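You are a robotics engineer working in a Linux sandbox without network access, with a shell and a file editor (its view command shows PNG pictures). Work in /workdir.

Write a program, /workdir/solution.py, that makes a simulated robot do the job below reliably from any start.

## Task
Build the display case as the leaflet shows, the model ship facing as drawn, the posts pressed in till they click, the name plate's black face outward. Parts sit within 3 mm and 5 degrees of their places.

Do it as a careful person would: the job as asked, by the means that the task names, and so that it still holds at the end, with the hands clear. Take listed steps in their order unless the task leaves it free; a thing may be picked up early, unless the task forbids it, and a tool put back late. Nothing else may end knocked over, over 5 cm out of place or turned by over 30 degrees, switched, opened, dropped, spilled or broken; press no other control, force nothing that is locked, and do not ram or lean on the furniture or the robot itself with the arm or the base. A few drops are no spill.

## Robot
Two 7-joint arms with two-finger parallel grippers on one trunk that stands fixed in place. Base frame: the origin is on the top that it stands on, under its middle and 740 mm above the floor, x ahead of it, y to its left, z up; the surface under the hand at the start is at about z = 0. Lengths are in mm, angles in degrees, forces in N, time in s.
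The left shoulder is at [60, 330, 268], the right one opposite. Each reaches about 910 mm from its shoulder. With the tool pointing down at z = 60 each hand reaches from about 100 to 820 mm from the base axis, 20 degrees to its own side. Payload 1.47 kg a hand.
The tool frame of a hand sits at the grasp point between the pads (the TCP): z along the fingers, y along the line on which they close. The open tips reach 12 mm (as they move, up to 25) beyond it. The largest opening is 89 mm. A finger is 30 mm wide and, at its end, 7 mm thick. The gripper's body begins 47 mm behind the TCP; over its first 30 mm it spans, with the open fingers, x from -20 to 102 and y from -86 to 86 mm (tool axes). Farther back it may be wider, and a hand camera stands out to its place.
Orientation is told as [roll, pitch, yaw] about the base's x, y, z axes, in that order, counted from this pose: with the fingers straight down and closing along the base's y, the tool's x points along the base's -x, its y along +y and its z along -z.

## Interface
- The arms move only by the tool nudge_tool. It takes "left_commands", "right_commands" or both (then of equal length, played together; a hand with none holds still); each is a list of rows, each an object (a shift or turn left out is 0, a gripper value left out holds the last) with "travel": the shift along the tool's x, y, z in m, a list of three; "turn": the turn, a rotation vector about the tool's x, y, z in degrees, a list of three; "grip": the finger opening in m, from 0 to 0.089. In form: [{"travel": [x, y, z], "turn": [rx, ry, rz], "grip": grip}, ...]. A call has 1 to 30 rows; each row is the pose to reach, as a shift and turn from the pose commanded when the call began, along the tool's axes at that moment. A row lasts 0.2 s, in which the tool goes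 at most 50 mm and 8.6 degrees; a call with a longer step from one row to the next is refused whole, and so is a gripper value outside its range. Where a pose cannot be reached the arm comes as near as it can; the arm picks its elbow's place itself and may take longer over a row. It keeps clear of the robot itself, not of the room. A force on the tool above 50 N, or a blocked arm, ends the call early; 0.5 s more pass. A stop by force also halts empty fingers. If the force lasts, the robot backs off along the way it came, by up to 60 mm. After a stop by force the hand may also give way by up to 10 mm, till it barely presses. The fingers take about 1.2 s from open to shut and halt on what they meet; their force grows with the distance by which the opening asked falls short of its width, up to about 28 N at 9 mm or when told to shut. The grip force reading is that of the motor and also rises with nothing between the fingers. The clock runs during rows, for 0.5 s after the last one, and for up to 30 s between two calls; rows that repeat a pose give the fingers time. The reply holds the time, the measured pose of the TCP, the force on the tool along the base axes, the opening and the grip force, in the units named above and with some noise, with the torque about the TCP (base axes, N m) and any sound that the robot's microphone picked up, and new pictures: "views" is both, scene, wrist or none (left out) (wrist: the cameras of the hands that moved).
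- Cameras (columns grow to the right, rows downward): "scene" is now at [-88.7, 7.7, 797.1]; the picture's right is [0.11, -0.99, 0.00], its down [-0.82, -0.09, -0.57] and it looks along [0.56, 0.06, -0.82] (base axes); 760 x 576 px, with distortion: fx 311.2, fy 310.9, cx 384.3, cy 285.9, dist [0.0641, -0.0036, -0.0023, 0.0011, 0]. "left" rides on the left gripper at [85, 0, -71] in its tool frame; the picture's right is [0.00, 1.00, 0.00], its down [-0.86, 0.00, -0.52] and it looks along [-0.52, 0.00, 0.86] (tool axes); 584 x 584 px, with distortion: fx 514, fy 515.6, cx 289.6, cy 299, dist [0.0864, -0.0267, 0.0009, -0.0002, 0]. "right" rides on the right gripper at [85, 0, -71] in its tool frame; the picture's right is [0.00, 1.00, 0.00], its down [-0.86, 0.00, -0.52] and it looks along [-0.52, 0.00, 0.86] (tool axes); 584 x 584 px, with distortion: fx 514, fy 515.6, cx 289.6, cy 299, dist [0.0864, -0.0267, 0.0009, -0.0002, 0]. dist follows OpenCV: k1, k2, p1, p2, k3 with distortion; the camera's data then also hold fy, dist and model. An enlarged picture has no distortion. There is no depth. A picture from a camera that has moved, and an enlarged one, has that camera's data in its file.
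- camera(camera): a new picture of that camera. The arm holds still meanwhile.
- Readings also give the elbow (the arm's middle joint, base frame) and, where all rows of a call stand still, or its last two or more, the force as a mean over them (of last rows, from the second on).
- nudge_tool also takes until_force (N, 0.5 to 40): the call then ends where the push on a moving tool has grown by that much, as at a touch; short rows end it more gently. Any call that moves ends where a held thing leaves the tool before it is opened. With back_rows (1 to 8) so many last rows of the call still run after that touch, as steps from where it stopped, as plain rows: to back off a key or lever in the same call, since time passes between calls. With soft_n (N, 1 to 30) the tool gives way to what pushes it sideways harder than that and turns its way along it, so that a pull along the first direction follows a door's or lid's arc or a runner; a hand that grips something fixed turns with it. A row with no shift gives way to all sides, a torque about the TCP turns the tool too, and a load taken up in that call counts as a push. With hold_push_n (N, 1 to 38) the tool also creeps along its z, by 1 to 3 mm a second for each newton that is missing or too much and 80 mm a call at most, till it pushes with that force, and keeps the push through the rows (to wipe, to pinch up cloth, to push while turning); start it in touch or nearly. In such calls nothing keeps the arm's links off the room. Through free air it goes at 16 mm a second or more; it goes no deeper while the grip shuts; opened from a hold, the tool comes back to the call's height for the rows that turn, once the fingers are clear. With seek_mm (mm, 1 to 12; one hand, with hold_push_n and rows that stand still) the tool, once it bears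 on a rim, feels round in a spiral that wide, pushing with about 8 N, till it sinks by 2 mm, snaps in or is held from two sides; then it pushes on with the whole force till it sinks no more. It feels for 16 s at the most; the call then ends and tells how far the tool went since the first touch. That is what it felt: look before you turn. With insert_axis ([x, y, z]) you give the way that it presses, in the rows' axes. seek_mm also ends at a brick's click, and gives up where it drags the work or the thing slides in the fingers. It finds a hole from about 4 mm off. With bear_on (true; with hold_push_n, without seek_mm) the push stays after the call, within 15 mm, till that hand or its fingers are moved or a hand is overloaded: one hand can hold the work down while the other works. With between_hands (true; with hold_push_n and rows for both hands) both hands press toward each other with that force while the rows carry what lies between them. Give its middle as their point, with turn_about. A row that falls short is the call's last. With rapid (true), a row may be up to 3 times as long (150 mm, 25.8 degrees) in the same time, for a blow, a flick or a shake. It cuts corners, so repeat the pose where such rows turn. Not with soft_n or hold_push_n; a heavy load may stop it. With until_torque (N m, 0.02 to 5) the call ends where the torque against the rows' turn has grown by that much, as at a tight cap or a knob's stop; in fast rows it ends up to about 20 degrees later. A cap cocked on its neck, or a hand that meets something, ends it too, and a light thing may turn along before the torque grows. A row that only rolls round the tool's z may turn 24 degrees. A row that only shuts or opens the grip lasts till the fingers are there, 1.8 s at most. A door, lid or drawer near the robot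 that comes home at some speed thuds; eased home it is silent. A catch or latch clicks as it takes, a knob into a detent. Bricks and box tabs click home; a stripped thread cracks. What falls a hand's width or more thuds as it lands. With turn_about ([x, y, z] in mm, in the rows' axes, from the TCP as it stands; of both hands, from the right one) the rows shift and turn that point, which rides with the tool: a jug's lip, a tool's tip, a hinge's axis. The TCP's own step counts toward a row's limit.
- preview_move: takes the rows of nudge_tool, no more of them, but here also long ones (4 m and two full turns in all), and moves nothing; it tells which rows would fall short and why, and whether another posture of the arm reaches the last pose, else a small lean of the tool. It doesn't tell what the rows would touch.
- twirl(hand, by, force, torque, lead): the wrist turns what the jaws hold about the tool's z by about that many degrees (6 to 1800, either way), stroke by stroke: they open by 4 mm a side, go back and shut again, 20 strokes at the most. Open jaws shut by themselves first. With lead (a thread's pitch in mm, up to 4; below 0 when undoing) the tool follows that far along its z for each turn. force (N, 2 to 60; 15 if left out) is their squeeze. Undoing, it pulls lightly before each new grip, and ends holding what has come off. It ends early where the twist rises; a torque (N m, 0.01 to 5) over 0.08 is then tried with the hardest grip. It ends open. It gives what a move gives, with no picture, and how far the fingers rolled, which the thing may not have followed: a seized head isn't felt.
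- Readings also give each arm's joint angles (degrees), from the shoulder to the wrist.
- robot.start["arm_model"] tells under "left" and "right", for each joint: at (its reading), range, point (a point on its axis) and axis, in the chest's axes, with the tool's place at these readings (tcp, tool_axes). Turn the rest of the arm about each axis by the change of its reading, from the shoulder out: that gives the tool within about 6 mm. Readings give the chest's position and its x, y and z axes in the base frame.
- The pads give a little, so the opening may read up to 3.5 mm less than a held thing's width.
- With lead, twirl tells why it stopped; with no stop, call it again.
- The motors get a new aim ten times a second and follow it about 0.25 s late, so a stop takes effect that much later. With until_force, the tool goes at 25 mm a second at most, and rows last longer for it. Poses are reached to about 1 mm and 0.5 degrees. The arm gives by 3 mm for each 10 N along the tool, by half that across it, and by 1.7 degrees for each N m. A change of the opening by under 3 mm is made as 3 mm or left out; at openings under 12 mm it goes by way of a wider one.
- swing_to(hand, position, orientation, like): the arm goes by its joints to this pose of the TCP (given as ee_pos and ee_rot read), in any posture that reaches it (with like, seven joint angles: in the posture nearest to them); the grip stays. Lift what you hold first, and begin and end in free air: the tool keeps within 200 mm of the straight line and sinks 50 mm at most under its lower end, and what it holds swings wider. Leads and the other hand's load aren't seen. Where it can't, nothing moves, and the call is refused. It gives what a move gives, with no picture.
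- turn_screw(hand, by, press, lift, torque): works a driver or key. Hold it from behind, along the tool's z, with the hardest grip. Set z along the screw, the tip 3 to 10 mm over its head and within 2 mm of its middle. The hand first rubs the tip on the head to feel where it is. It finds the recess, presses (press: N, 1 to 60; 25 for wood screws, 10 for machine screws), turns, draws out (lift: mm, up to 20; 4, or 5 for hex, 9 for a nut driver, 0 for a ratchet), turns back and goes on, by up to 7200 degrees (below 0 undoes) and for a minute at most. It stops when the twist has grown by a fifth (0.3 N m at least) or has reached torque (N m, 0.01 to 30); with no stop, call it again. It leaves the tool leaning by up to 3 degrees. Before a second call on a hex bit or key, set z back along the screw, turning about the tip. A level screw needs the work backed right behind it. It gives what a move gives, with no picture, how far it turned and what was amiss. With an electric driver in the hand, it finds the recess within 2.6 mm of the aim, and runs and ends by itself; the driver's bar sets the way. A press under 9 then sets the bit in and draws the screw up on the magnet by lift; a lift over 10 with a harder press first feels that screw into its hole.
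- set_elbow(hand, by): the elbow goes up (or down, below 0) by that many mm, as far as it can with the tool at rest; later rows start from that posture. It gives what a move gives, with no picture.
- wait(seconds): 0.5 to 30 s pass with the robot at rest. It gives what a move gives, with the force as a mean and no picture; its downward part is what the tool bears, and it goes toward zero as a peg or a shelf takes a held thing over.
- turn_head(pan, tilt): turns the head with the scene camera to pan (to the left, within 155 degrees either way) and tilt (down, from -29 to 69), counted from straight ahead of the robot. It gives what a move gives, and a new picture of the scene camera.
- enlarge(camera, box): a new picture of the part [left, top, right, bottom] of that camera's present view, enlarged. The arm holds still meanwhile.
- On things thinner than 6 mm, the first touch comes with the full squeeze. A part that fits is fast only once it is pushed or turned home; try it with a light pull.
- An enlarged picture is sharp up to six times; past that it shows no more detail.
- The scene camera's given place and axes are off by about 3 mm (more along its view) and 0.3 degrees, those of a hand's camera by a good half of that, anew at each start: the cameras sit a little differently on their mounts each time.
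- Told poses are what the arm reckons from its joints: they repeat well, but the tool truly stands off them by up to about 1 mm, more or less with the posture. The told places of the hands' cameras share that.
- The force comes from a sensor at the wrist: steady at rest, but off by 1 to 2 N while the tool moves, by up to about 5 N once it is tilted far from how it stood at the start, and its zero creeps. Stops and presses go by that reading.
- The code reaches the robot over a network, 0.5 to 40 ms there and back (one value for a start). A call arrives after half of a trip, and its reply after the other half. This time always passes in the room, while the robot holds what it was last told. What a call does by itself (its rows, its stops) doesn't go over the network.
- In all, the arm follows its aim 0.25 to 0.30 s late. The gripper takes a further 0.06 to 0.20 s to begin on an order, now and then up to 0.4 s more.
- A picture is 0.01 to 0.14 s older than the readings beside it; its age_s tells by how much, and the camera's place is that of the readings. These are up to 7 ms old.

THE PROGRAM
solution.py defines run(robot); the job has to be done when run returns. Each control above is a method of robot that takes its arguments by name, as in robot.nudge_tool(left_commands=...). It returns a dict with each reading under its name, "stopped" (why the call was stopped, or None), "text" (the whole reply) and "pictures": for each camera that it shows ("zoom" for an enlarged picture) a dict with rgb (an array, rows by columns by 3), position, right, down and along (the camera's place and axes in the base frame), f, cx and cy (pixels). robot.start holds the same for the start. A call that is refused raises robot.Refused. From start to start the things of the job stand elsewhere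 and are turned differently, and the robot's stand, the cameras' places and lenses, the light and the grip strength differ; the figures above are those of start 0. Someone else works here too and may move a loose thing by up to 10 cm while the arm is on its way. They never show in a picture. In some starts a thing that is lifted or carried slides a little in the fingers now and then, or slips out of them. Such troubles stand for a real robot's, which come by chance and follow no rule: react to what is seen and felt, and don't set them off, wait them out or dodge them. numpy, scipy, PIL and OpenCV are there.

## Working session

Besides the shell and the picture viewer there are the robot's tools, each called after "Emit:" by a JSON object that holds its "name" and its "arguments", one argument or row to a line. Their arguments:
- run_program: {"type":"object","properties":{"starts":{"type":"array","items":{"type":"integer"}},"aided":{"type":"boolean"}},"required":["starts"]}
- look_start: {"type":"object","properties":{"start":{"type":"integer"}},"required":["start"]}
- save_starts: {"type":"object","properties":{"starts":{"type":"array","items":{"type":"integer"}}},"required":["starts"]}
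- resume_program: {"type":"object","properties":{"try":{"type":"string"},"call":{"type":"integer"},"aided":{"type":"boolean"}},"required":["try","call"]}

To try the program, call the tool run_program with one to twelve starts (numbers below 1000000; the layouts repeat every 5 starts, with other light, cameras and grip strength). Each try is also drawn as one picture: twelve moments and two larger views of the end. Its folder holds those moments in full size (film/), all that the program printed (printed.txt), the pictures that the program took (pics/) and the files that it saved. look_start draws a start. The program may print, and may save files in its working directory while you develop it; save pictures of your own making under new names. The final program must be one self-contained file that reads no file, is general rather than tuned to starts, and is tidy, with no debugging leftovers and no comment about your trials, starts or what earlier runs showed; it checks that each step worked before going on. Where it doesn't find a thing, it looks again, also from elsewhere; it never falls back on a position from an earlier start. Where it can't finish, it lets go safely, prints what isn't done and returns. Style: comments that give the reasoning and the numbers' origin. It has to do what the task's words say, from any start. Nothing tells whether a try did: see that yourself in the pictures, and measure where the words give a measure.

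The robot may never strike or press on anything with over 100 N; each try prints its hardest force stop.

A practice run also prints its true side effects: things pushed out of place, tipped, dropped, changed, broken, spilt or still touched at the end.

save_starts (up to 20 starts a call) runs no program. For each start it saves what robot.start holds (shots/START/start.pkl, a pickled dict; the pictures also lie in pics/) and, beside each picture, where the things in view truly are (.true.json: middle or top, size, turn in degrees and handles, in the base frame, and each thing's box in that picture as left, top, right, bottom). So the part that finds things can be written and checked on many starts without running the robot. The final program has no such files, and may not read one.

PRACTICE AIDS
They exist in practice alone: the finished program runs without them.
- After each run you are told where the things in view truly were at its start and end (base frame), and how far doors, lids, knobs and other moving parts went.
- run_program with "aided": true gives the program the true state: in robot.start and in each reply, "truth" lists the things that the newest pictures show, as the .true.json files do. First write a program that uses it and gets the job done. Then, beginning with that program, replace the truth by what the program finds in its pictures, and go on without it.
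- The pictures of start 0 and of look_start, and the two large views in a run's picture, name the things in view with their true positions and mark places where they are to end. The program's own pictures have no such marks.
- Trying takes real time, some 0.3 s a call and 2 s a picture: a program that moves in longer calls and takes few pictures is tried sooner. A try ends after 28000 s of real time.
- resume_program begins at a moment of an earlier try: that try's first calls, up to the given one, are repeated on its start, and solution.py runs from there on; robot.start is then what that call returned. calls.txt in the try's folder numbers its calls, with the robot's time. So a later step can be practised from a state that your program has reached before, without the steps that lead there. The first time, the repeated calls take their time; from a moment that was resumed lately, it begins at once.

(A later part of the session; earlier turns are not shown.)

```bash
cd /workdir; ls; ls dev; wc -l dev/*.py; cat dev/mk
```

```text
dev
pics
runs
shots
solution.py
start0
F0.pk
base.py
h.py
lg
log.py
mk
mont.py
p1_geom.py
p2_arm.py
p3_see.py
p4_parts.py
p5_job.py
sm
t.py
tail.py
vis0.py
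x1.py
x2.py
   56 dev/base.py
   79 dev/h.py
   33 dev/log.py
   13 dev/mont.py
   88 dev/p1_geom.py
  214 dev/p2_arm.py
  258 dev/p3_see.py
  181 dev/p4_parts.py
  414 dev/p5_job.py
  124 dev/t.py
   49 dev/tail.py
   38 dev/vis0.py
  112 dev/x1.py
   33 dev/x2.py
 1692 total
#!/bin/bash
# dev/mk [final]
cd /workdir/dev
if [ "$1" = final ]; then cat p0_doc.py p1_geom.py p2_arm.py p3_see.py p4_parts.py p5_job.py > ../solution.py
else cat p1_geom.py p2_arm.py p3_see.py p4_parts.py p5_job.py log.py tail.py > ../solution.py; fi
cd ..; python3 -c "import solution"; python3 -m pyflakes solution.py 2>/dev/null; rm -rf __pycache__
```

```bash
cd /workdir; cat dev/p1_geom.py dev/p2_arm.py
```

```text
import copy
import functools
import re

import cv2
import numpy as np
from scipy.spatial.transform import Rotation

UP = np.array([0.0, 0.0, 1.0])
TOOL_DOWN = np.diag([-1.0, 1.0, -1.0])      # the tool's axes at roll = pitch = yaw = 0


class Mishap(Exception):
    """A step went wrong; the message says how. It may be tried again."""


# ---------------------------------------------------------------- poses (4 x 4 matrices, mm)

def pose(place=(0, 0, 0), axes=None):
    T = np.eye(4)
    T[:3, 3] = place
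    if axes is not None:
        T[:3, :3] = axes
    return T


def turned(vector):
    """Axes turned by a rotation vector in degrees."""
    return Rotation.from_rotvec(np.asarray(vector, float), degrees=True).as_matrix()


def turn_of(axes):
    return Rotation.from_matrix(axes[:3, :3]).as_rotvec(degrees=True)


def upright(x, y, z, yaw):
    return pose((x, y, z), turned((0, 0, yaw)))


def hand_down(x, y, z, yaw, lean=0.0):
    """Fingers down. At yaw 0 the camera is on the -x side; lean tips the wrist to that side."""
    return pose((x, y, z), turned((0, 0, yaw)) @ turned((0, -lean, 0)) @ TOOL_DOWN)


def offset(six):
    return pose(six[:3], turned(six[3:6]))


def shifted(T, by):
    return pose(T[:3, 3] + by, T[:3, :3])


def at_height(T, z):
    return shifted(T, UP * (z - T[2, 3]))


def backed(T, by):
    """The tool's pose drawn back along its fingers."""
    return T @ pose((0, 0, -by))


def raised(T, z):
    """The tool's pose with the fingers straight down, lifted to height z if it is lower."""
    return hand_down(*T[:2, 3], max(T[2, 3], z), yaw_of(T) + 180)


def apply(T, points):
    return np.asarray(points, float) @ T[:3, :3].T + T[:3, 3]


def inv(T):
    return pose(-T[:3, :3].T @ T[:3, 3], T[:3, :3].T)


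def yaw_of(T):
    return np.degrees(np.arctan2(T[1, 0], T[0, 0]))


def wrap(angle, period=360.0):
    return (angle + period / 2) % period - period / 2


def gap(A, B):
    """Distance (mm) and angle (degrees) between two poses."""
    return (np.linalg.norm(A[:3, 3] - B[:3, 3]),
            np.linalg.norm(turn_of(A[:3, :3].T @ B[:3, :3])))


# ---------------------------------------------------------------- one arm

TOUCHED = "on the row's line"        # the reply's words for a call that until_force has ended
MOUNT = pose((85, 0, -70.7), turned((0, -31.13, 0)) @ turned((0, 0, 90)))     # a hand's camera, nominally


class Arm:
    def __init__(self, robot, side):
        self.robot, self.side = robot, side
        self.sign = 1 if side == "left" else -1
        model = robot.start["arm_model"][side]
        chest = pose(robot.start["chest position"], np.array(robot.start["chest axes"]).T)
        self.zero = np.array(model["at"])
        self.range = np.array(model["range"])
        self.points = apply(chest, model["point"])
        self.axes = np.array(model["axis"]) @ chest[:3, :3].T
        tool = Rotation.from_matrix(np.array(model["tool_axes"]).T).as_matrix()
        self.tool0 = chest @ pose(model["tcp"], tool)
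        self.shoulder = self.points[0]
        self.mount = MOUNT
        self.calibrated = False
        self.clicks = 0
        self.read(robot.start)
        self.forget_aim()

    def read(self, reply):
        s = self.side
        axes = Rotation.from_euler("xyz", reply[s + "_ee_rot"], degrees=True).as_matrix()
        self.T = pose(reply[s + "_ee_pos"], axes @ TOOL_DOWN)
        self.force = np.array(reply[s + "_contact_force"])
        self.torque = np.array(reply[s + "_torque"])
        self.width = reply[s + "_grip_width"]
        self.joints = np.array(reply[s + "_joint angles"])
        self.clicks += bool(re.search(r"heard:.*(snap|click)", reply.get("text", "")))

    @property
    def z(self):
        return self.T[2, 3]

    # -- kinematics

    def forward(self, joints):
        """The tool's pose and its Jacobian (mm and degrees per degree) at these joint angles."""
        M, points, axes = np.eye(4), [], []
        for point, axis, by in zip(self.points, self.axes, joints - self.zero):
            points.append(apply(M, point))
            axes.append(M[:3, :3] @ axis)
            R = turned(axis * by)
            M = M @ pose(point - R @ point, R)
        T, axes = M @ self.tool0, np.array(axes)
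        return T, np.hstack([np.radians(np.cross(axes, T[:3, 3] - points)), axes]).T

    def posture(self, T):
        """Joint angles for T with the elbow on top, or None out of reach.

        A high elbow keeps the links over everything on the table and away from the walls. The
        shoulder's housing juts out inward at 270 mm, the height of the leaflet's top corners;
        with joint 1 at 18 degrees or more it is turned away from them."""
        bearing = self.bearing(T)
        inward = -self.sign * bearing
        first = max(inward, min(18.0, inward + 30))
        roll = wrap(yaw_of(T) - bearing)
        q = np.array([first, 0, inward - first, 110, 0, 70, self.sign * roll])
        for _ in range(40):
            now, J = self.forward(q)
            miss = np.r_[T[:3, 3] - now[:3, 3], turn_of(T[:3, :3] @ now[:3, :3].T)]
            if np.abs(miss).max() < 0.2:
                q[6] = wrap(q[6])
                return q
            J = J[:, 1:]
            step = np.linalg.solve(J.T @ J + 0.01 * np.eye(6), J.T @ miss)
            q[1:] += step * min(1.0, 25 / np.abs(step).max())
        return None

    def ease(self, T):
        """Degrees that the tightest joint has to spare at T; below 0 where T is out of reach."""
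        q = self.posture(T)
        if q is None:
            return -1.0
        spare = np.minimum(q - self.range[:, 0], self.range[:, 1] - q)
        spare[3] = min(spare[3], q[3] - 28)     # the arm is stretched out at 23 degrees
        if q[0] > 30:                           # reaching across, a low upper arm nears the leaflet's corner
            spare[1] = min(spare[1], 58 - q[1])
        return spare.min()

    def bearing(self, T):
        """The direction from the shoulder to T, seen from above."""
        out = T[:3, 3] - self.shoulder
        return np.degrees(np.arctan2(out[1], out[0]))

    # -- motion

    def rows(self, poses, grip=None, **options):
        """Play these poses of the tool (base frame) as the rows of one call; tells why it stopped."""
        steps = [inv(self.aim) @ T for T in poses]
        rows = [{"travel": (S[:3, 3] / 1000).tolist(), "turn": turn_of(S).tolist()} for S in steps]
        if grip is not None:
            for row in rows:
                row["grip"] = grip / 1000
        reply = self.robot.nudge_tool(**{self.side + "_commands": rows}, **options)
        self.read(reply)
        self.follow_aim(poses[-1], reply["stopped"], "hold_push_n" in options)
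        return reply["stopped"]

    def forget_aim(self):
        self.aim, self.doubt = self.T, np.diag([1.0] * 3 + [0.2] * 3) ** 2

    def follow_aim(self, asked, stopped, pushed):
        """Keep track of the commanded pose, from which rows count but which no reading tells.

        The tool stands up to 0.5 mm and 0.25 degrees off it, and 0.25 degrees make 1.3 mm on a
        way of 300 mm. So a Kalman filter averages the readings after moves through free air."""
        way = asked[:3, 3] - self.aim[:3, 3]
        length = np.linalg.norm(way)
        far, angle = gap(self.T, asked)
        touched = stopped and TOUCHED in stopped and length > 0
        if not touched and not pushed and (stopped or far > 8 or angle > 3):
            return self.forget_aim()
        lever = np.eye(6)
        lever[:3, 3:] = np.radians(np.cross(np.eye(3), way)).T
        self.doubt = lever @ self.doubt @ lever.T + np.diag([0.03] * 3 + [0.004] * 3) ** 2
        self.aim = asked
        miss = np.r_[self.T[:3, 3] - asked[:3, 3], turn_of(self.T[:3, :3] @ asked[:3, :3].T)]
        if pushed:
            self.aim = shifted(asked, miss[:3])
            self.doubt[:3, :3] += np.eye(3) * 3.0 ** 2
        elif touched:
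            self.aim = shifted(asked, way * (way @ miss[:3]) / length ** 2)
            self.doubt[:3, :3] += np.outer(way, way) / length ** 2
        elif length > 3 and np.linalg.norm(self.force) < 2.0:
            gain = self.doubt @ np.linalg.inv(self.doubt + np.diag([0.35] * 3 + [0.35] * 3) ** 2)
            fix = gain @ miss
            self.aim = pose(asked[:3, 3] + fix[:3], turned(fix[3:]) @ asked[:3, :3])
            self.doubt = self.doubt - gain @ self.doubt

    def along_line(self, T, shares):
        D = inv(self.aim) @ T
        return [self.aim @ pose(D[:3, 3] * s, turned(turn_of(D) * s)) for s in shares]

    def rows_needed(self, T, step):
        far, angle = gap(self.aim, T)
        return int(np.ceil(max(far / step, angle / 8, 1e-6)))       # a row may turn 8.6 degrees

    def line(self, T, step=40.0):
        """One straight move that starts and ends gently, so that a held part is not flung.

        A push leaves the commanded pose up to 10 mm deeper than the tool, so the move after it
        ends short and takes a second go."""
        for _ in range(2):
            n = self.rows_needed(T, step)
            speeds = np.r_[0.35, 0.7, np.ones(n - 1), 0.6, 0.25] if n > 1 else np.ones(1)
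            stopped = self.rows(self.along_line(T, np.cumsum(speeds) / speeds.sum()))
            if stopped:
                raise Mishap(stopped)
            if gap(self.T, T)[0] < 4:
                return
        raise Mishap(f"the {self.side} hand fell short of {np.round(T[:3, 3])}")

    def touch(self, T, force, step=5.0):
        """Go slowly toward T till the tool meets that force (N); tells whether it did."""
        n = min(self.rows_needed(T, step), 30)
        stopped = self.rows(self.along_line(T, np.arange(1, n + 1) / n), until_force=force)
        if stopped and TOUCHED not in stopped:
            raise Mishap(stopped)
        return bool(stopped)

    def press(self, force):
        self.rows([self.aim] * 4, hold_push_n=force)

    def grip(self, width):
        self.rows([self.aim], width)

    def go(self, T, step=40.0):
        """A straight move of any length; the wrist turns the way that joint 7 has room for."""
        start, q = self.aim, self.posture(T)
        if q is None:
            raise Mishap(f"the {self.side} hand cannot reach {np.round(T[:3, 3])}")
        if max(gap(start, T)) < 0.1:
            return
        about = self.sign * (q[6] - self.joints[6]) + wrap(self.bearing(T) - self.bearing(start))
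        spin = about + wrap(yaw_of(T) - yaw_of(start) - about)
        lean = turn_of(start[:3, :3].T @ turned((0, 0, -spin)) @ T[:3, :3])
        way = T[:3, 3] - start[:3, 3]
        legs = int(np.ceil(max(np.linalg.norm(way) / step / 22, abs(spin) / 150, 1e-6)))    # 30 rows a call
        for s in np.arange(1, legs + 1) / legs:
            axes = turned((0, 0, spin * s)) @ start[:3, :3] @ turned(lean * s)
            self.line(pose(start[:3, 3] + way * s, axes), step)

    def swing(self, T):
        """Take the empty hand to T by the joints, which also sets a drifted elbow right again."""
        q = self.posture(T)
        if q is None:
            return self.go(T)
        angles = Rotation.from_matrix(T[:3, :3] @ TOOL_DOWN).as_euler("xyz", degrees=True)
        try:
            self.read(self.robot.swing_to(hand=self.side, position=T[:3, 3].tolist(),
                                          orientation=angles.tolist(), like=q.tolist()))
        except self.robot.Refused:
            return self.go(T)
        self.forget_aim()

    def look(self):
        """A picture of the hand's camera, once the arm has settled.

        The camera's told place lies up to 1 mm beside where the TCP's reading puts it. Moves go by
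        the latter, so the place is taken from it; the camera's axes are the finer ones."""
        self.read(self.robot.wait(seconds=0.8))
        view = View(self.robot.camera(camera=self.side)["pictures"][self.side])
        self.T = pose(self.T[:3, 3], view.T[:3, :3] @ MOUNT[:3, :3].T)
        view.T, view.doubt = self.T @ self.mount, 0.0 if self.calibrated else 3.0
        view.blockers = fingers(self.T, self.width)
        return view
```

```bash
cd /workdir; cat dev/p3_see.py dev/p4_parts.py
```

```text
# ---------------------------------------------------------------- fitting edges to pictures

class View:
    """A picture with its camera."""

    def __init__(self, picture):
        axes = np.array([picture["right"], picture["down"], picture["along"]], float).T
        self.T = pose(picture["position"], Rotation.from_matrix(axes).as_matrix())
        self.f = np.array([picture["f"], picture.get("fy") or picture["f"]])
        self.centre = np.array([picture["cx"], picture["cy"]])
        self.dist = picture.get("dist")
        self.doubt = 5.0        # mm by which the camera may stand off its told place, along its view
        self.blockers = []      # boxes in the base frame that hide what lies behind
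        self.rgb = cv2.GaussianBlur(np.asarray(picture["rgb"], np.float32), (0, 0), 0.6)

    @property
    def eye(self):
        return self.T[:3, 3]

    def pixels(self, points, T=None):
        p = apply(inv(self.T if T is None else T), points)
        depth = np.maximum(p[..., 2], 1.0)
        x, y = np.clip(p[..., 0] / depth, -2, 2), np.clip(p[..., 1] / depth, -2, 2)
        if self.dist is not None:
            k1, k2, p1, p2 = self.dist[:4]
            r = x * x + y * y
            s = 1 + k1 * r + k2 * r * r
            x, y = (x * s + 2 * p1 * x * y + p2 * (r + 2 * x * x),
                    y * s + p1 * (r + 2 * y * y) + 2 * p2 * x * y)
        return np.stack([x, y], -1) * self.f + self.centre

    def shows(self, points, margin=4, blockers=()):
        """Which points lie in the picture, with nothing known in front of them."""
        uv = self.pixels(points)
        seen = ((uv >= margin) & (uv <= np.array(self.rgb.shape[1::-1]) - 1 - margin)).all(-1)
        for T, low, high in [*self.blockers, *blockers]:
            eye = apply(inv(T), self.eye)
            ray = apply(inv(T), points) - eye
            ray[np.abs(ray) < 1e-9] = 1e-9
            a, b = (np.array(low) - eye) / ray, (np.array(high) - eye) / ray
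            enter, leave = np.minimum(a, b).max(-1), np.maximum(a, b).min(-1)
            seen &= ~((enter < leave) & (enter < 1) & (leave > 0))
        return seen

    def flow(self):
        """The picture's edges as vectors of twice their angle, so that light-dark equals dark-light.

        Strong and faint edges count nearly alike."""
        level = cv2.GaussianBlur(np.log(self.rgb + 20), (0, 0), 0.7)
        dx, dy = (cv2.Sobel(level, -1, *d) / 8 for d in ((1, 0), (0, 1)))
        flow = np.dstack([(dx * dx - dy * dy).mean(2), (2 * dx * dy).mean(2)])
        size = np.linalg.norm(flow, axis=2, keepdims=True) + 1e-12
        return flow / size * np.sqrt(size) / (np.sqrt(size) + 3 * FAINT)

    def sample(self, uv, picture=None):
        grid = np.asarray(uv, np.float32).reshape(len(uv), -1, 2)
        values = cv2.remap(self.rgb if picture is None else picture, grid[..., 0], grid[..., 1], cv2.INTER_LINEAR,
                           borderMode=cv2.BORDER_REPLICATE)
        return values.reshape(np.shape(uv)[:-1] + (-1,))

    def colour(self, points):
        """Median colour at those of the points that show; None if hardly any do."""
        points = np.asarray(points, float)
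        seen = self.shows(points)
        if seen.mean() < 0.3:
            return None
        return np.median(self.sample(self.pixels(points[seen])), axis=0)


def ring(points):
    return [(np.array(a, float), np.array(b, float)) for a, b in zip(points, [*points[1:], points[0]])]


def frame_edges(x, y, half_x, half_y, z):
    return ring([(x + sx * half_x, y + sy * half_y, z) for sx, sy in ((-1, -1), (1, -1), (1, 1), (-1, 1))])


def box_edges(low, high, eye, outline_only=False):
    """The edges of a box that face the eye (given in the box's frame)."""
    bounds, edges = np.array([low, high], float), []
    facing = np.array([eye < bounds[0], eye > bounds[1]])
    for k, i, j in ((0, 1, 2), (1, 2, 0), (2, 0, 1)):
        for si in (0, 1):
            for sj in (0, 1):
                faces = int(facing[si, i]) + int(facing[sj, j])
                if faces == 1 or (faces == 2 and not outline_only):
                    ends = bounds.copy()
                    ends[:, i], ends[:, j] = bounds[si, i], bounds[sj, j]
                    edges.append((ends[0], ends[1]))
    return edges


def edge_points(view, T, shape, spacing=5.0):
    """Points along the shape's visible edges, some pixels apart, with the edges' directions.

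    An edge gets 16 points at most, or a few long ones that lie on a wrong line would outvote the
    short ones that show it."""
    edges, solids = shape(apply(inv(T), view.eye))
    points, along = [np.zeros((0, 3))], [np.zeros((0, 3))]
    for a, b in edges:
        length = np.linalg.norm(np.diff(view.pixels(apply(T, [a, b])), axis=0))
        n = int(min(length / spacing, 16))
        if n:
            points.append(a + (b - a) * (np.arange(n)[:, None] + 1) / (n + 1))
            along.append(np.tile((b - a) / np.linalg.norm(b - a), (n, 1)))
    points, along = np.vstack(points), np.vstack(along)
    # A solid is shrunk by 0.4 mm, or it would hide its own edges.
    own = [(T, np.array(low) + 0.4, np.array(high) - 0.4) for low, high in solids]
    seen = view.shows(apply(T, points), blockers=own)
    return points[seen], along[seen]


def projected(view, T, points, along):
    """The points' pixels, with the picture's directions along and across their edges."""
    uv = view.pixels(apply(T, points))
    tangent = view.pixels(apply(T, points + 0.5 * along)) - uv
    tangent /= np.linalg.norm(tangent, axis=1, keepdims=True) + 1e-9
    return uv, tangent, tangent[:, ::-1] * (1, -1)


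def edge_match(view, T, points, along, reach):
    """For each model point the best picture edge across it: pixel, normal and strength."""
    uv, tangent, normal = projected(view, T, points, along)
    steps = np.arange(-np.ceil(reach) - 1.5, np.ceil(reach) + 1.6, 0.5)
    grid = (uv[:, None, None] + steps[None, :, None, None] * normal[:, None, None]
            + np.arange(-2, 3)[None, None, :, None] * tangent[:, None, None])
    profile = view.sample(grid).mean(2)
    # Relative to the brightness an edge is equally strong in any light; 20 tames grain in the dark.
    profile /= profile.mean(1, keepdims=True) + 20
    slope = np.sqrt(((profile[:, 3:] - profile[:, :-3]) ** 2).mean(-1)) / 1.5
    steps = (steps[3:] + steps[:-3]) / 2
    peak = (slope[:, 1:-1] >= slope[:, :-2]) & (slope[:, 1:-1] > slope[:, 2:])
    worth = peak * np.sqrt(slope[:, 1:-1]) * np.exp(-0.5 * (steps[1:-1] / reach) ** 2)
    k, i = worth.argmax(1) + 1, np.arange(len(uv))
    left, top, right = slope[i, k - 1], slope[i, k], slope[i, k + 1]
    across = steps[k] + 0.25 * (right - left) / np.maximum(2 * top - left - right, 1e-6) * peak.any(1)
    return uv + across[:, None] * normal, normal, top * peak.any(1)


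FAINT = 0.012       # least slope of an edge (share of the brightness per pixel); grain stays under it


def fit(views, T, shape, freedom, reaches=(5, 3, 2, 1.5), pivot=np.eye(4), lens=(0,) * 6, trust=0.0):
    """Shift and turn T till the shape's edges lie on those in the pictures.

    freedom and lens are the expected sizes of the six corrections to the thing (in the frame
    pivot, which is given in the thing's) and to the camera's mount; reaches are the pixels to
    search in each round. Gives the pose, its support from 0 to 1, and the mount's correction.
    trust is the support that counts for a way of shifting of which the pictures show nothing."""
    sigma = np.array([*freedom, *lens], float)
    free, x = np.flatnonzero(sigma), np.zeros(12)

    def placed(x):
        return T @ pivot @ offset(x[:6]) @ inv(pivot)

    def misses(x):
        return np.concatenate([
            ((view.pixels(apply(placed(x), points), view.T @ offset(x[6:])) - uv) * normal).sum(1)
            for view, points, uv, normal, _ in matches])

    for reach in reaches:
        matches = []
        for view in views:
            moved = copy.copy(view)
            moved.T = view.T @ offset(x[6:])
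            points, along = edge_points(moved, placed(x), shape)
            if len(points):
                matches.append((view, points, *edge_match(moved, placed(x), points, along, reach)))
        if sum(len(m[1]) for m in matches) < 12:
            return T, trust, np.eye(4)
        strength = np.concatenate([m[4] for m in matches])
        miss = misses(x)
        J = np.array([(misses(x + 0.01 * np.eye(12)[k]) - miss) / 0.01 for k in free]).T
        step = np.zeros(len(free))
        for scale in np.array([1.0, 0.6, 0.35, 0.25, 0.25]) * reach:
            # Neighbouring points err alike, so each counts as if good to 1.5 px only.
            weight = np.minimum(strength / (4 * FAINT), 1) / (1 + ((miss + J @ step) / scale) ** 2) / 1.5 ** 2
            step = -np.linalg.solve(J.T @ (J * weight[:, None]) + np.diag(sigma[free] ** -2.0),
                                    J.T @ (weight * miss) + x[free] / sigma[free] ** 2)
        x[free] += step
    # The support is the share of points borne out, taken for the way of shifting that has least:
    # a thing that was pushed lengthwise still has its long edges in place.
    near = max(0.9, 0.25 * views[0].f[0] / np.linalg.norm(placed(x)[:3, 3] - views[0].eye))    # pixels, or 0.25 mm
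    borne = (np.abs(miss + J @ step) < near) * np.clip((strength - FAINT) / (2 * FAINT), 0, 1)
    ways = J[:, :2] / (np.linalg.norm(J[:, :2], axis=1, keepdims=True) + 1e-9)
    shares = np.linalg.solve(ways.T @ ways + 2 * np.eye(2), ways.T @ (ways * borne[:, None]) + 2 * trust * np.eye(2))
    return placed(x), np.linalg.eigvals(shares).real.min(), offset(x[6:])


def likeness(view, T, shape, shifts=np.zeros((1, 3))):
    """For each shift of T, how well (0 to 1) the picture's edges run along the shape's."""
    points, along = edge_points(view, T, shape, spacing=4.0)
    if not len(points):
        return np.zeros(len(shifts))
    nx, ny = projected(view, T, points, along)[2].T
    flow = view.sample(view.pixels(apply(T, points) + shifts[:, None]), view.flow)
    return np.maximum(flow[..., 0] * (nx * nx - ny * ny) + flow[..., 1] * 2 * nx * ny, 0).mean(1)


def sweep(view, poses, shape, ways, count=4):
    """The likeliest places of the shape: any of the poses, shifted by up to both ways (vectors, mm) to and fro."""
    step = 1.5 * np.linalg.norm(poses[0][:3, 3] - view.eye) / view.f[0]      # an edge is some 3 pixels wide
    shares = [np.linspace(-1, 1, 2 * int(np.ceil(np.linalg.norm(way) / step)) + 1) for way in ways]
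    shifts = np.stack(np.meshgrid(*shares), -1).reshape(-1, 2) @ np.array(ways, float)
    scores = np.array([likeness(view, T, shape, shifts) for T in poses])
    best = []
    for _ in range(count):
        i, j = np.unravel_index(scores.argmax(), scores.shape)
        best.append(shifted(poses[i], shifts[j]))
        scores[:, np.linalg.norm(shifts - shifts[j], axis=1) < 2.5 * step] = -1
    return best


def rectangles(view, half_x, half_y, z, middle, radius, count=4):
    """Likely poses (foot at height 0) of a level rectangle at height z, within radius of middle.

    The picture is redrawn as seen from above; for each turn the edges along the four sides of
    the rectangle are summed at all places at once."""
    span = radius + np.hypot(half_x, half_y)
    cell = max(span / 250, min(half_y / 8, 2.0))
    n = int(span / cell)
    steps = np.arange(-n, n + 1) * cell
    x, y = np.meshgrid(steps, steps)
    points = np.stack([x + middle[0], y + middle[1], np.full_like(x, z)], -1)
    shown = cv2.erode(view.shows(points).astype(np.float32), np.ones((3, 3)))
    plan = cv2.GaussianBlur(np.log(view.sample(view.pixels(points)) + 20), (0, 0), 0.8)
    found = []
    for yaw in np.arange(0, 90, 2.5):
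        M = cv2.getRotationMatrix2D((n, n), float(yaw), 1)
        known, level = (cv2.warpAffine(a, M, x.shape) for a in (shown, plan))
        dx, dy = (np.sqrt(cv2.transform(cv2.Sobel(level, -1, *d) ** 2, np.ones((1, 3)) / 3)) / 8
                  for d in ((1, 0), (0, 1)))
        # Edges count up to a slope of 0.05 a cell, so that a long faint one outweighs a short bright one.
        across_x = cv2.dilate(np.clip((dx - dy) / 0.05, 0, 1) * known, np.ones((1, 3)))
        across_y = cv2.dilate(np.clip((dy - dx) / 0.05, 0, 1) * known, np.ones((3, 1)))
        for a, b, quarter in ((half_x, half_y, 0), (half_y, half_x, 90)):
            a, b = round(a / cell), round(b / cell)

            def round_the_sides(of_x, of_y):
                of_x, of_y = cv2.blur(of_x, (1, 2 * b + 1)), cv2.blur(of_y, (2 * a + 1, 1))
                return (np.roll(of_x, a, 1) + np.roll(of_x, -a, 1) + np.roll(of_y, b, 0) + np.roll(of_y, -b, 0))

            score = round_the_sides(across_x, across_y) / (round_the_sides(known, known) + 1)
            score[np.hypot(x, y) > radius] = 0
            for _ in range(2):
                i, j = np.unravel_index(score.argmax(), score.shape)
                place = turned((0, 0, yaw))[:2, :2] @ (steps[j], steps[i]) + middle[:2]
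                found.append((score[i, j], upright(*place, 0, yaw + quarter)))
                score[max(i - b // 2, 0):i + b // 2, max(j - b // 2, 0):j + b // 2] = 0
    best = []
    for score, T in sorted(found, key=lambda f: -f[0]):
        if score > 0 and len(best) < count and all(
                gap(T, B)[0] > 5 * cell or abs(wrap(yaw_of(T) - yaw_of(B), 180)) > 9 for B in best):
            best.append(T)
    return best


# ---------------------------------------------------------------- the kit
# Sizes are in mm, measured on the kit's parts in pictures from several sides. Each thing's frame
# lies in the middle of its foot, x along its length. A shape takes the eye's place in that frame
# and gives the edges to be seen from there and the boxes of the thing that may hide them.

def boxed(half_x, half_y, low, high, x=0.0, y=0.0):
    return (x - half_x, y - half_y, low), (x + half_x, y + half_y, high)


def chain(*points):
    return ring(points)[:-1]


def crosswise(half_y, *profile):
    """Edges along y at these (x, z)."""
    return [chain((x, -half_y, z), (x, half_y, z))[0] for x, z in profile]


HOLES = [(-62, 49), (62, 49), (-62, -35), (62, -35)]        # in the plinth, whose front is at -y
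SOCKETS = (-72, -24, 24, 72)        # along the post rack
POST_RACK = boxed(86, 12, 5, 20, y=112)
PANE_RACKS = [boxed(half, 7, 5, top, y=y) for y, half, top in
              ((85, 64.5, 21), (42, 64.5, 21), (-1, 44.5, 21), (-44, 44.5, 21), (-87, 36, 15))]


def plinth_shape(eye):
    return box_edges(*boxed(80, 67, 0, 22), eye), []


def plinth_marks(eye):
    """The slot and the holes, which tell the plinth's front from its back."""
    holes = [edge for x, y in HOLES for edge in frame_edges(x, y, 5.5, 5.5, 22)]
    return frame_edges(0, -56, 31, 2.3, 22) + holes, []


def rack_shape(racks, slots):
    return lambda eye: ([edge for rack in racks for edge in box_edges(*rack, eye)] + slots, racks)


def tray_shape(half_x, half_y, racks):
    """The rim is under 3 mm thick; with both its edges in the shape, neither is taken for the other."""
    def shape(eye):
        rim = box_edges(*boxed(half_x, half_y, 0, 9), eye, outline_only=True)
        edges, solids = racks(eye)
        return rim + frame_edges(0, 0, half_x - 2.8, half_y - 2.8, 9) + edges, solids
    return shape


def posts_in_rack(eye):
    return [edge for x in SOCKETS for edge in box_edges(*boxed(7, 7, 20, 110, x, 112), eye, outline_only=True)], []


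def ship_shape(eye):
    """The ship's nose points along x."""
    edges = crosswise(8, (-32, 48.1), (16, 48.1), (25.6, 37.5), (40.1, 30.7)) + crosswise(14, (-32, 28.9))
    edges += frame_edges(0, 0, 16, 16, 4.5) + (crosswise(14, (-32, 26)) if eye[0] < -32 else [])
    for s in (-1, 1):
        y = 8 * s
        edges += chain((-32, y, 28.9), (-32, y, 48.1), (16, y, 48.1), (25.6, y, 37.5), (40.1, y, 30.7))
        edges += chain((-15, 24 * s, 27.8), (16, y, 27.8))          # the wing
        aside = np.cross((1, 0, 0), eye - (0, 19.3 * s, 32.5))      # a round engine's outline shifts with the eye
        for by in (4 * aside / np.linalg.norm(aside), -4 * aside / np.linalg.norm(aside)):
            edges += chain(by + (-32, 19.3 * s, 32.5), by + (-20, 19.3 * s, 32.5))
    hull = [boxed(24, 8, 26, 48, x=-8), boxed(4.8, 8, 28, 37.5, x=20.8), boxed(12, 8, 27, 30.5, x=28),
            boxed(5, 2, 47, 60, x=-28)]
    wings = [boxed(8.5, 24, 26, 28, x=-23.5), boxed(5, 21, 26, 28, x=-10), boxed(6, 15, 26, 28, x=1)]
    return edges, hull + wings


def post_shape(eye):
    """A square peg, a grooved shaft, and a top of four bevelled prongs round a core."""
    shaft = boxed(7, 7, 12, 101)
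    edges = frame_edges(0, 0, 3, 3, 104) + frame_edges(0, 0, 5, 5, 0.6)
    edges += [(a, b) for a, b in box_edges(*shaft, eye, outline_only=True) if a[2] != b[2]]
    for x in (-1, 1):
        for y in (-1, 1):
            edges += chain((3 * x, 6 * y, 104), (6 * x, 6 * y, 104), (6 * x, 3 * y, 104))
            for z in (12, 101):
                edges += chain((2 * x, 7 * y, z), (7 * x, 7 * y, z)) if eye[1] * y > 7 else []
                edges += chain((7 * x, 2 * y, z), (7 * x, 7 * y, z)) if eye[0] * x > 7 else []
    return edges, [shaft, boxed(5, 5, 0, 13), boxed(6, 6, 100, 104)]


def plate_shape(eye):
    """A brass plate with bevelled edges and, on its front (-y), a black label."""
    edges = box_edges(*boxed(29.8, 1.3, 0.2, 24), eye, outline_only=True)
    label = ring([(-28.1, -1.5, 10), (28.1, -1.5, 10), (28.1, -1.5, 22), (-28.1, -1.5, 22)])
    return edges + (label if eye[1] < -1.5 else []), []


def lid_shape(eye):
    """A dark skirt, seen through the clear top, and a round knob."""
    edges = box_edges(*boxed(73, 53, 0, 7), eye, outline_only=True)
    for a, b in frame_edges(0, 0, 70, 50, 0):
        z = 0 if eye @ (a + b) < (a + b) @ (a + b) / 2 else 7      # a wall's inner face shows down to its foot
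        edges.append((a + z * UP, b + z * UP))
    knob = ring([(10.8 * np.cos(t), 10.8 * np.sin(t), 29.6) for t in np.radians(np.arange(0, 360, 30))])
    return edges + knob, [boxed(9, 9, 9, 29)]


def fingers(T, width):
    """Boxes round the two fingers. Their tips swing forward as they close, by 13 mm in all."""
    tip = np.interp(width, (25, 40, 62, 70, 89), (25.1, 24.3, 20.7, 18.7, 12.6))
    return [(T, *boxed(15.5, thick / 2, -100, tip - back, y=side * (width / 2 + thick / 2 + 0.5)))
            for side in (-1, 1) for thick, back in ((8, -1), (17, 19), (60, 50))]


class Thing:
    """Something on the table. Its pose is kept relative to what holds it, if anything does.

    top is a level rectangle to find it by (half sizes, x of its middle, height), marks a shape
    that tells its front from its back, and give how far (mm) the height of its foot is in doubt."""

    def __init__(self, name, shape, top=None, marks=None, give=0.5):
        self.name, self.shape, self.top, self.marks, self.give = name, shape, top, marks, give
        self.holder, self.local = None, None

    @property
    def T(self):
        return self.local if self.holder is None else self.holder.T @ self.local


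class Part(Thing):
    """A part of the case.

    grasps are tool poses in its frame and width its size between the fingers; seats are its equally
    good poses in the plinth's frame, which it enters by depth mm; solids are boxes round it."""

    def __init__(self, name, shape, solids, grasps, width, seats, depth, home=(None, None), **found_by):
        super().__init__(name, shape, **found_by)
        self.solids, self.grasps, self.width, self.seats, self.depth = solids, grasps, width, seats, depth
        self.home = self.holder, self.local = home
        self.opening = min(width + 20, 72)
        self.seat = None            # the seat that it is on its way to
        self.misses = 0             # how often it has landed on that seat's rim
        self.placed = False         # let go in that seat
        self.down = False           # felt to be all the way in
        # Carried at this height, its foot clears the posts by 35 mm (a slide may take 20 of them),
        # and the open fingers clear the lid's knob.
        self.clear = max(149 + grasps[0][2, 3], 195)


def make_kit():
    """The plinth, the two trays, and the parts in the leaflet's order."""
    plinth = Thing("plinth", plinth_shape, (80, 67, 0, 22), plinth_marks, give=0)
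    sockets = rack_shape([POST_RACK], [edge for x in SOCKETS for edge in frame_edges(x, 112, 5.2, 5.2, 20)])
    slots = rack_shape(PANE_RACKS, [edge for low, high in PANE_RACKS
                                    for edge in frame_edges(0, low[1] + 7, high[0] - 5.8, 1.8, high[2])])
    post_tray = Thing("post tray", tray_shape(110, 140, sockets), (110, 140, 0, 9), posts_in_rack)
    pane_tray = Thing("pane tray", tray_shape(100, 125, slots), (100, 125, 0, 9), slots)

    # The closed fingers reach 25 mm past the TCP. Each grip is as deep as the part allows, so
    # that it can slide a little and still be held.
    def from_above(x, z, yaws):
        return [hand_down(x, 0, z, yaw) for yaw in yaws]

    def post(x, hole):
        return Part("post", post_shape, [boxed(7, 7, 0, 104)], from_above(0, 92, (90, 270)), 14,
                    [upright(*hole, 10, yaw) for yaw in (0, 90, 180, 270)], 12, (post_tray, pose((x, 112, 8))))

    def pane(name, half, rack_y, x, y, yaw, clear=True):
        """The hand's camera sees a held pane only edge-on, so it has no shape and goes by its rack."""
        return Part(name, None, [] if clear else [boxed(half, 1.5, 0, 90)], from_above(0, 78, (0, 180)), 3,
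                    [upright(x, y, 22, yaw + turn) for turn in (0, 180)], 92, (pane_tray, pose((0, rack_y, 8))))

    ship = Part("ship", ship_shape, [boxed(40, 24, 24, 38), boxed(34, 8, 24, 60), boxed(16, 16, 0, 24)],
                from_above(3, 56, (0, 180)), 16, [upright(0, 7, 16, 0)], 6, top=(24, 8, -8, 48))
    rim = ([boxed(73, 2.5, 0, 9, y=y) for y in (-50.5, 50.5)] + [boxed(2.5, 53, 0, 9, x=x) for x in (-70.5, 70.5)])
    lid = Part("lid", lid_shape, rim + [boxed(11, 11, 9, 30)], from_above(0, 38, (90, 270, 0, 180)),
               22, [upright(0, 7, 107, yaw) for yaw in (0, 180)], 7, top=(73, 53, 0, 7))
    # The plate is taken by its ends, with the wrist leaning 15 degrees to the black face's side (-y):
    # that keeps the gripper's body 10 mm off the lid and the fingertips 7 mm off the front pane.
    plate = Part("name plate", plate_shape, [boxed(30, 1.5, 0, 24)], [backed(hand_down(0, -4, 11.4, 90, 15), 21)], 60,
                 [upright(0, -56, 14, 0)], 8, (pane_tray, pose((0, -87, 8))))
    parts = [ship, *map(post, SOCKETS, HOLES),
             pane("star backdrop", 58.5, 85, 0, 49, 0, clear=False),
             pane("narrow pane", 38.5, -1, 62, 7, 90), pane("narrow pane", 38.5, -44, -62, 7, 90),
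             pane("wide pane", 58.5, 42, 0, -35, 0), lid, plate]
    return plinth, post_tray, pane_tray, parts
```

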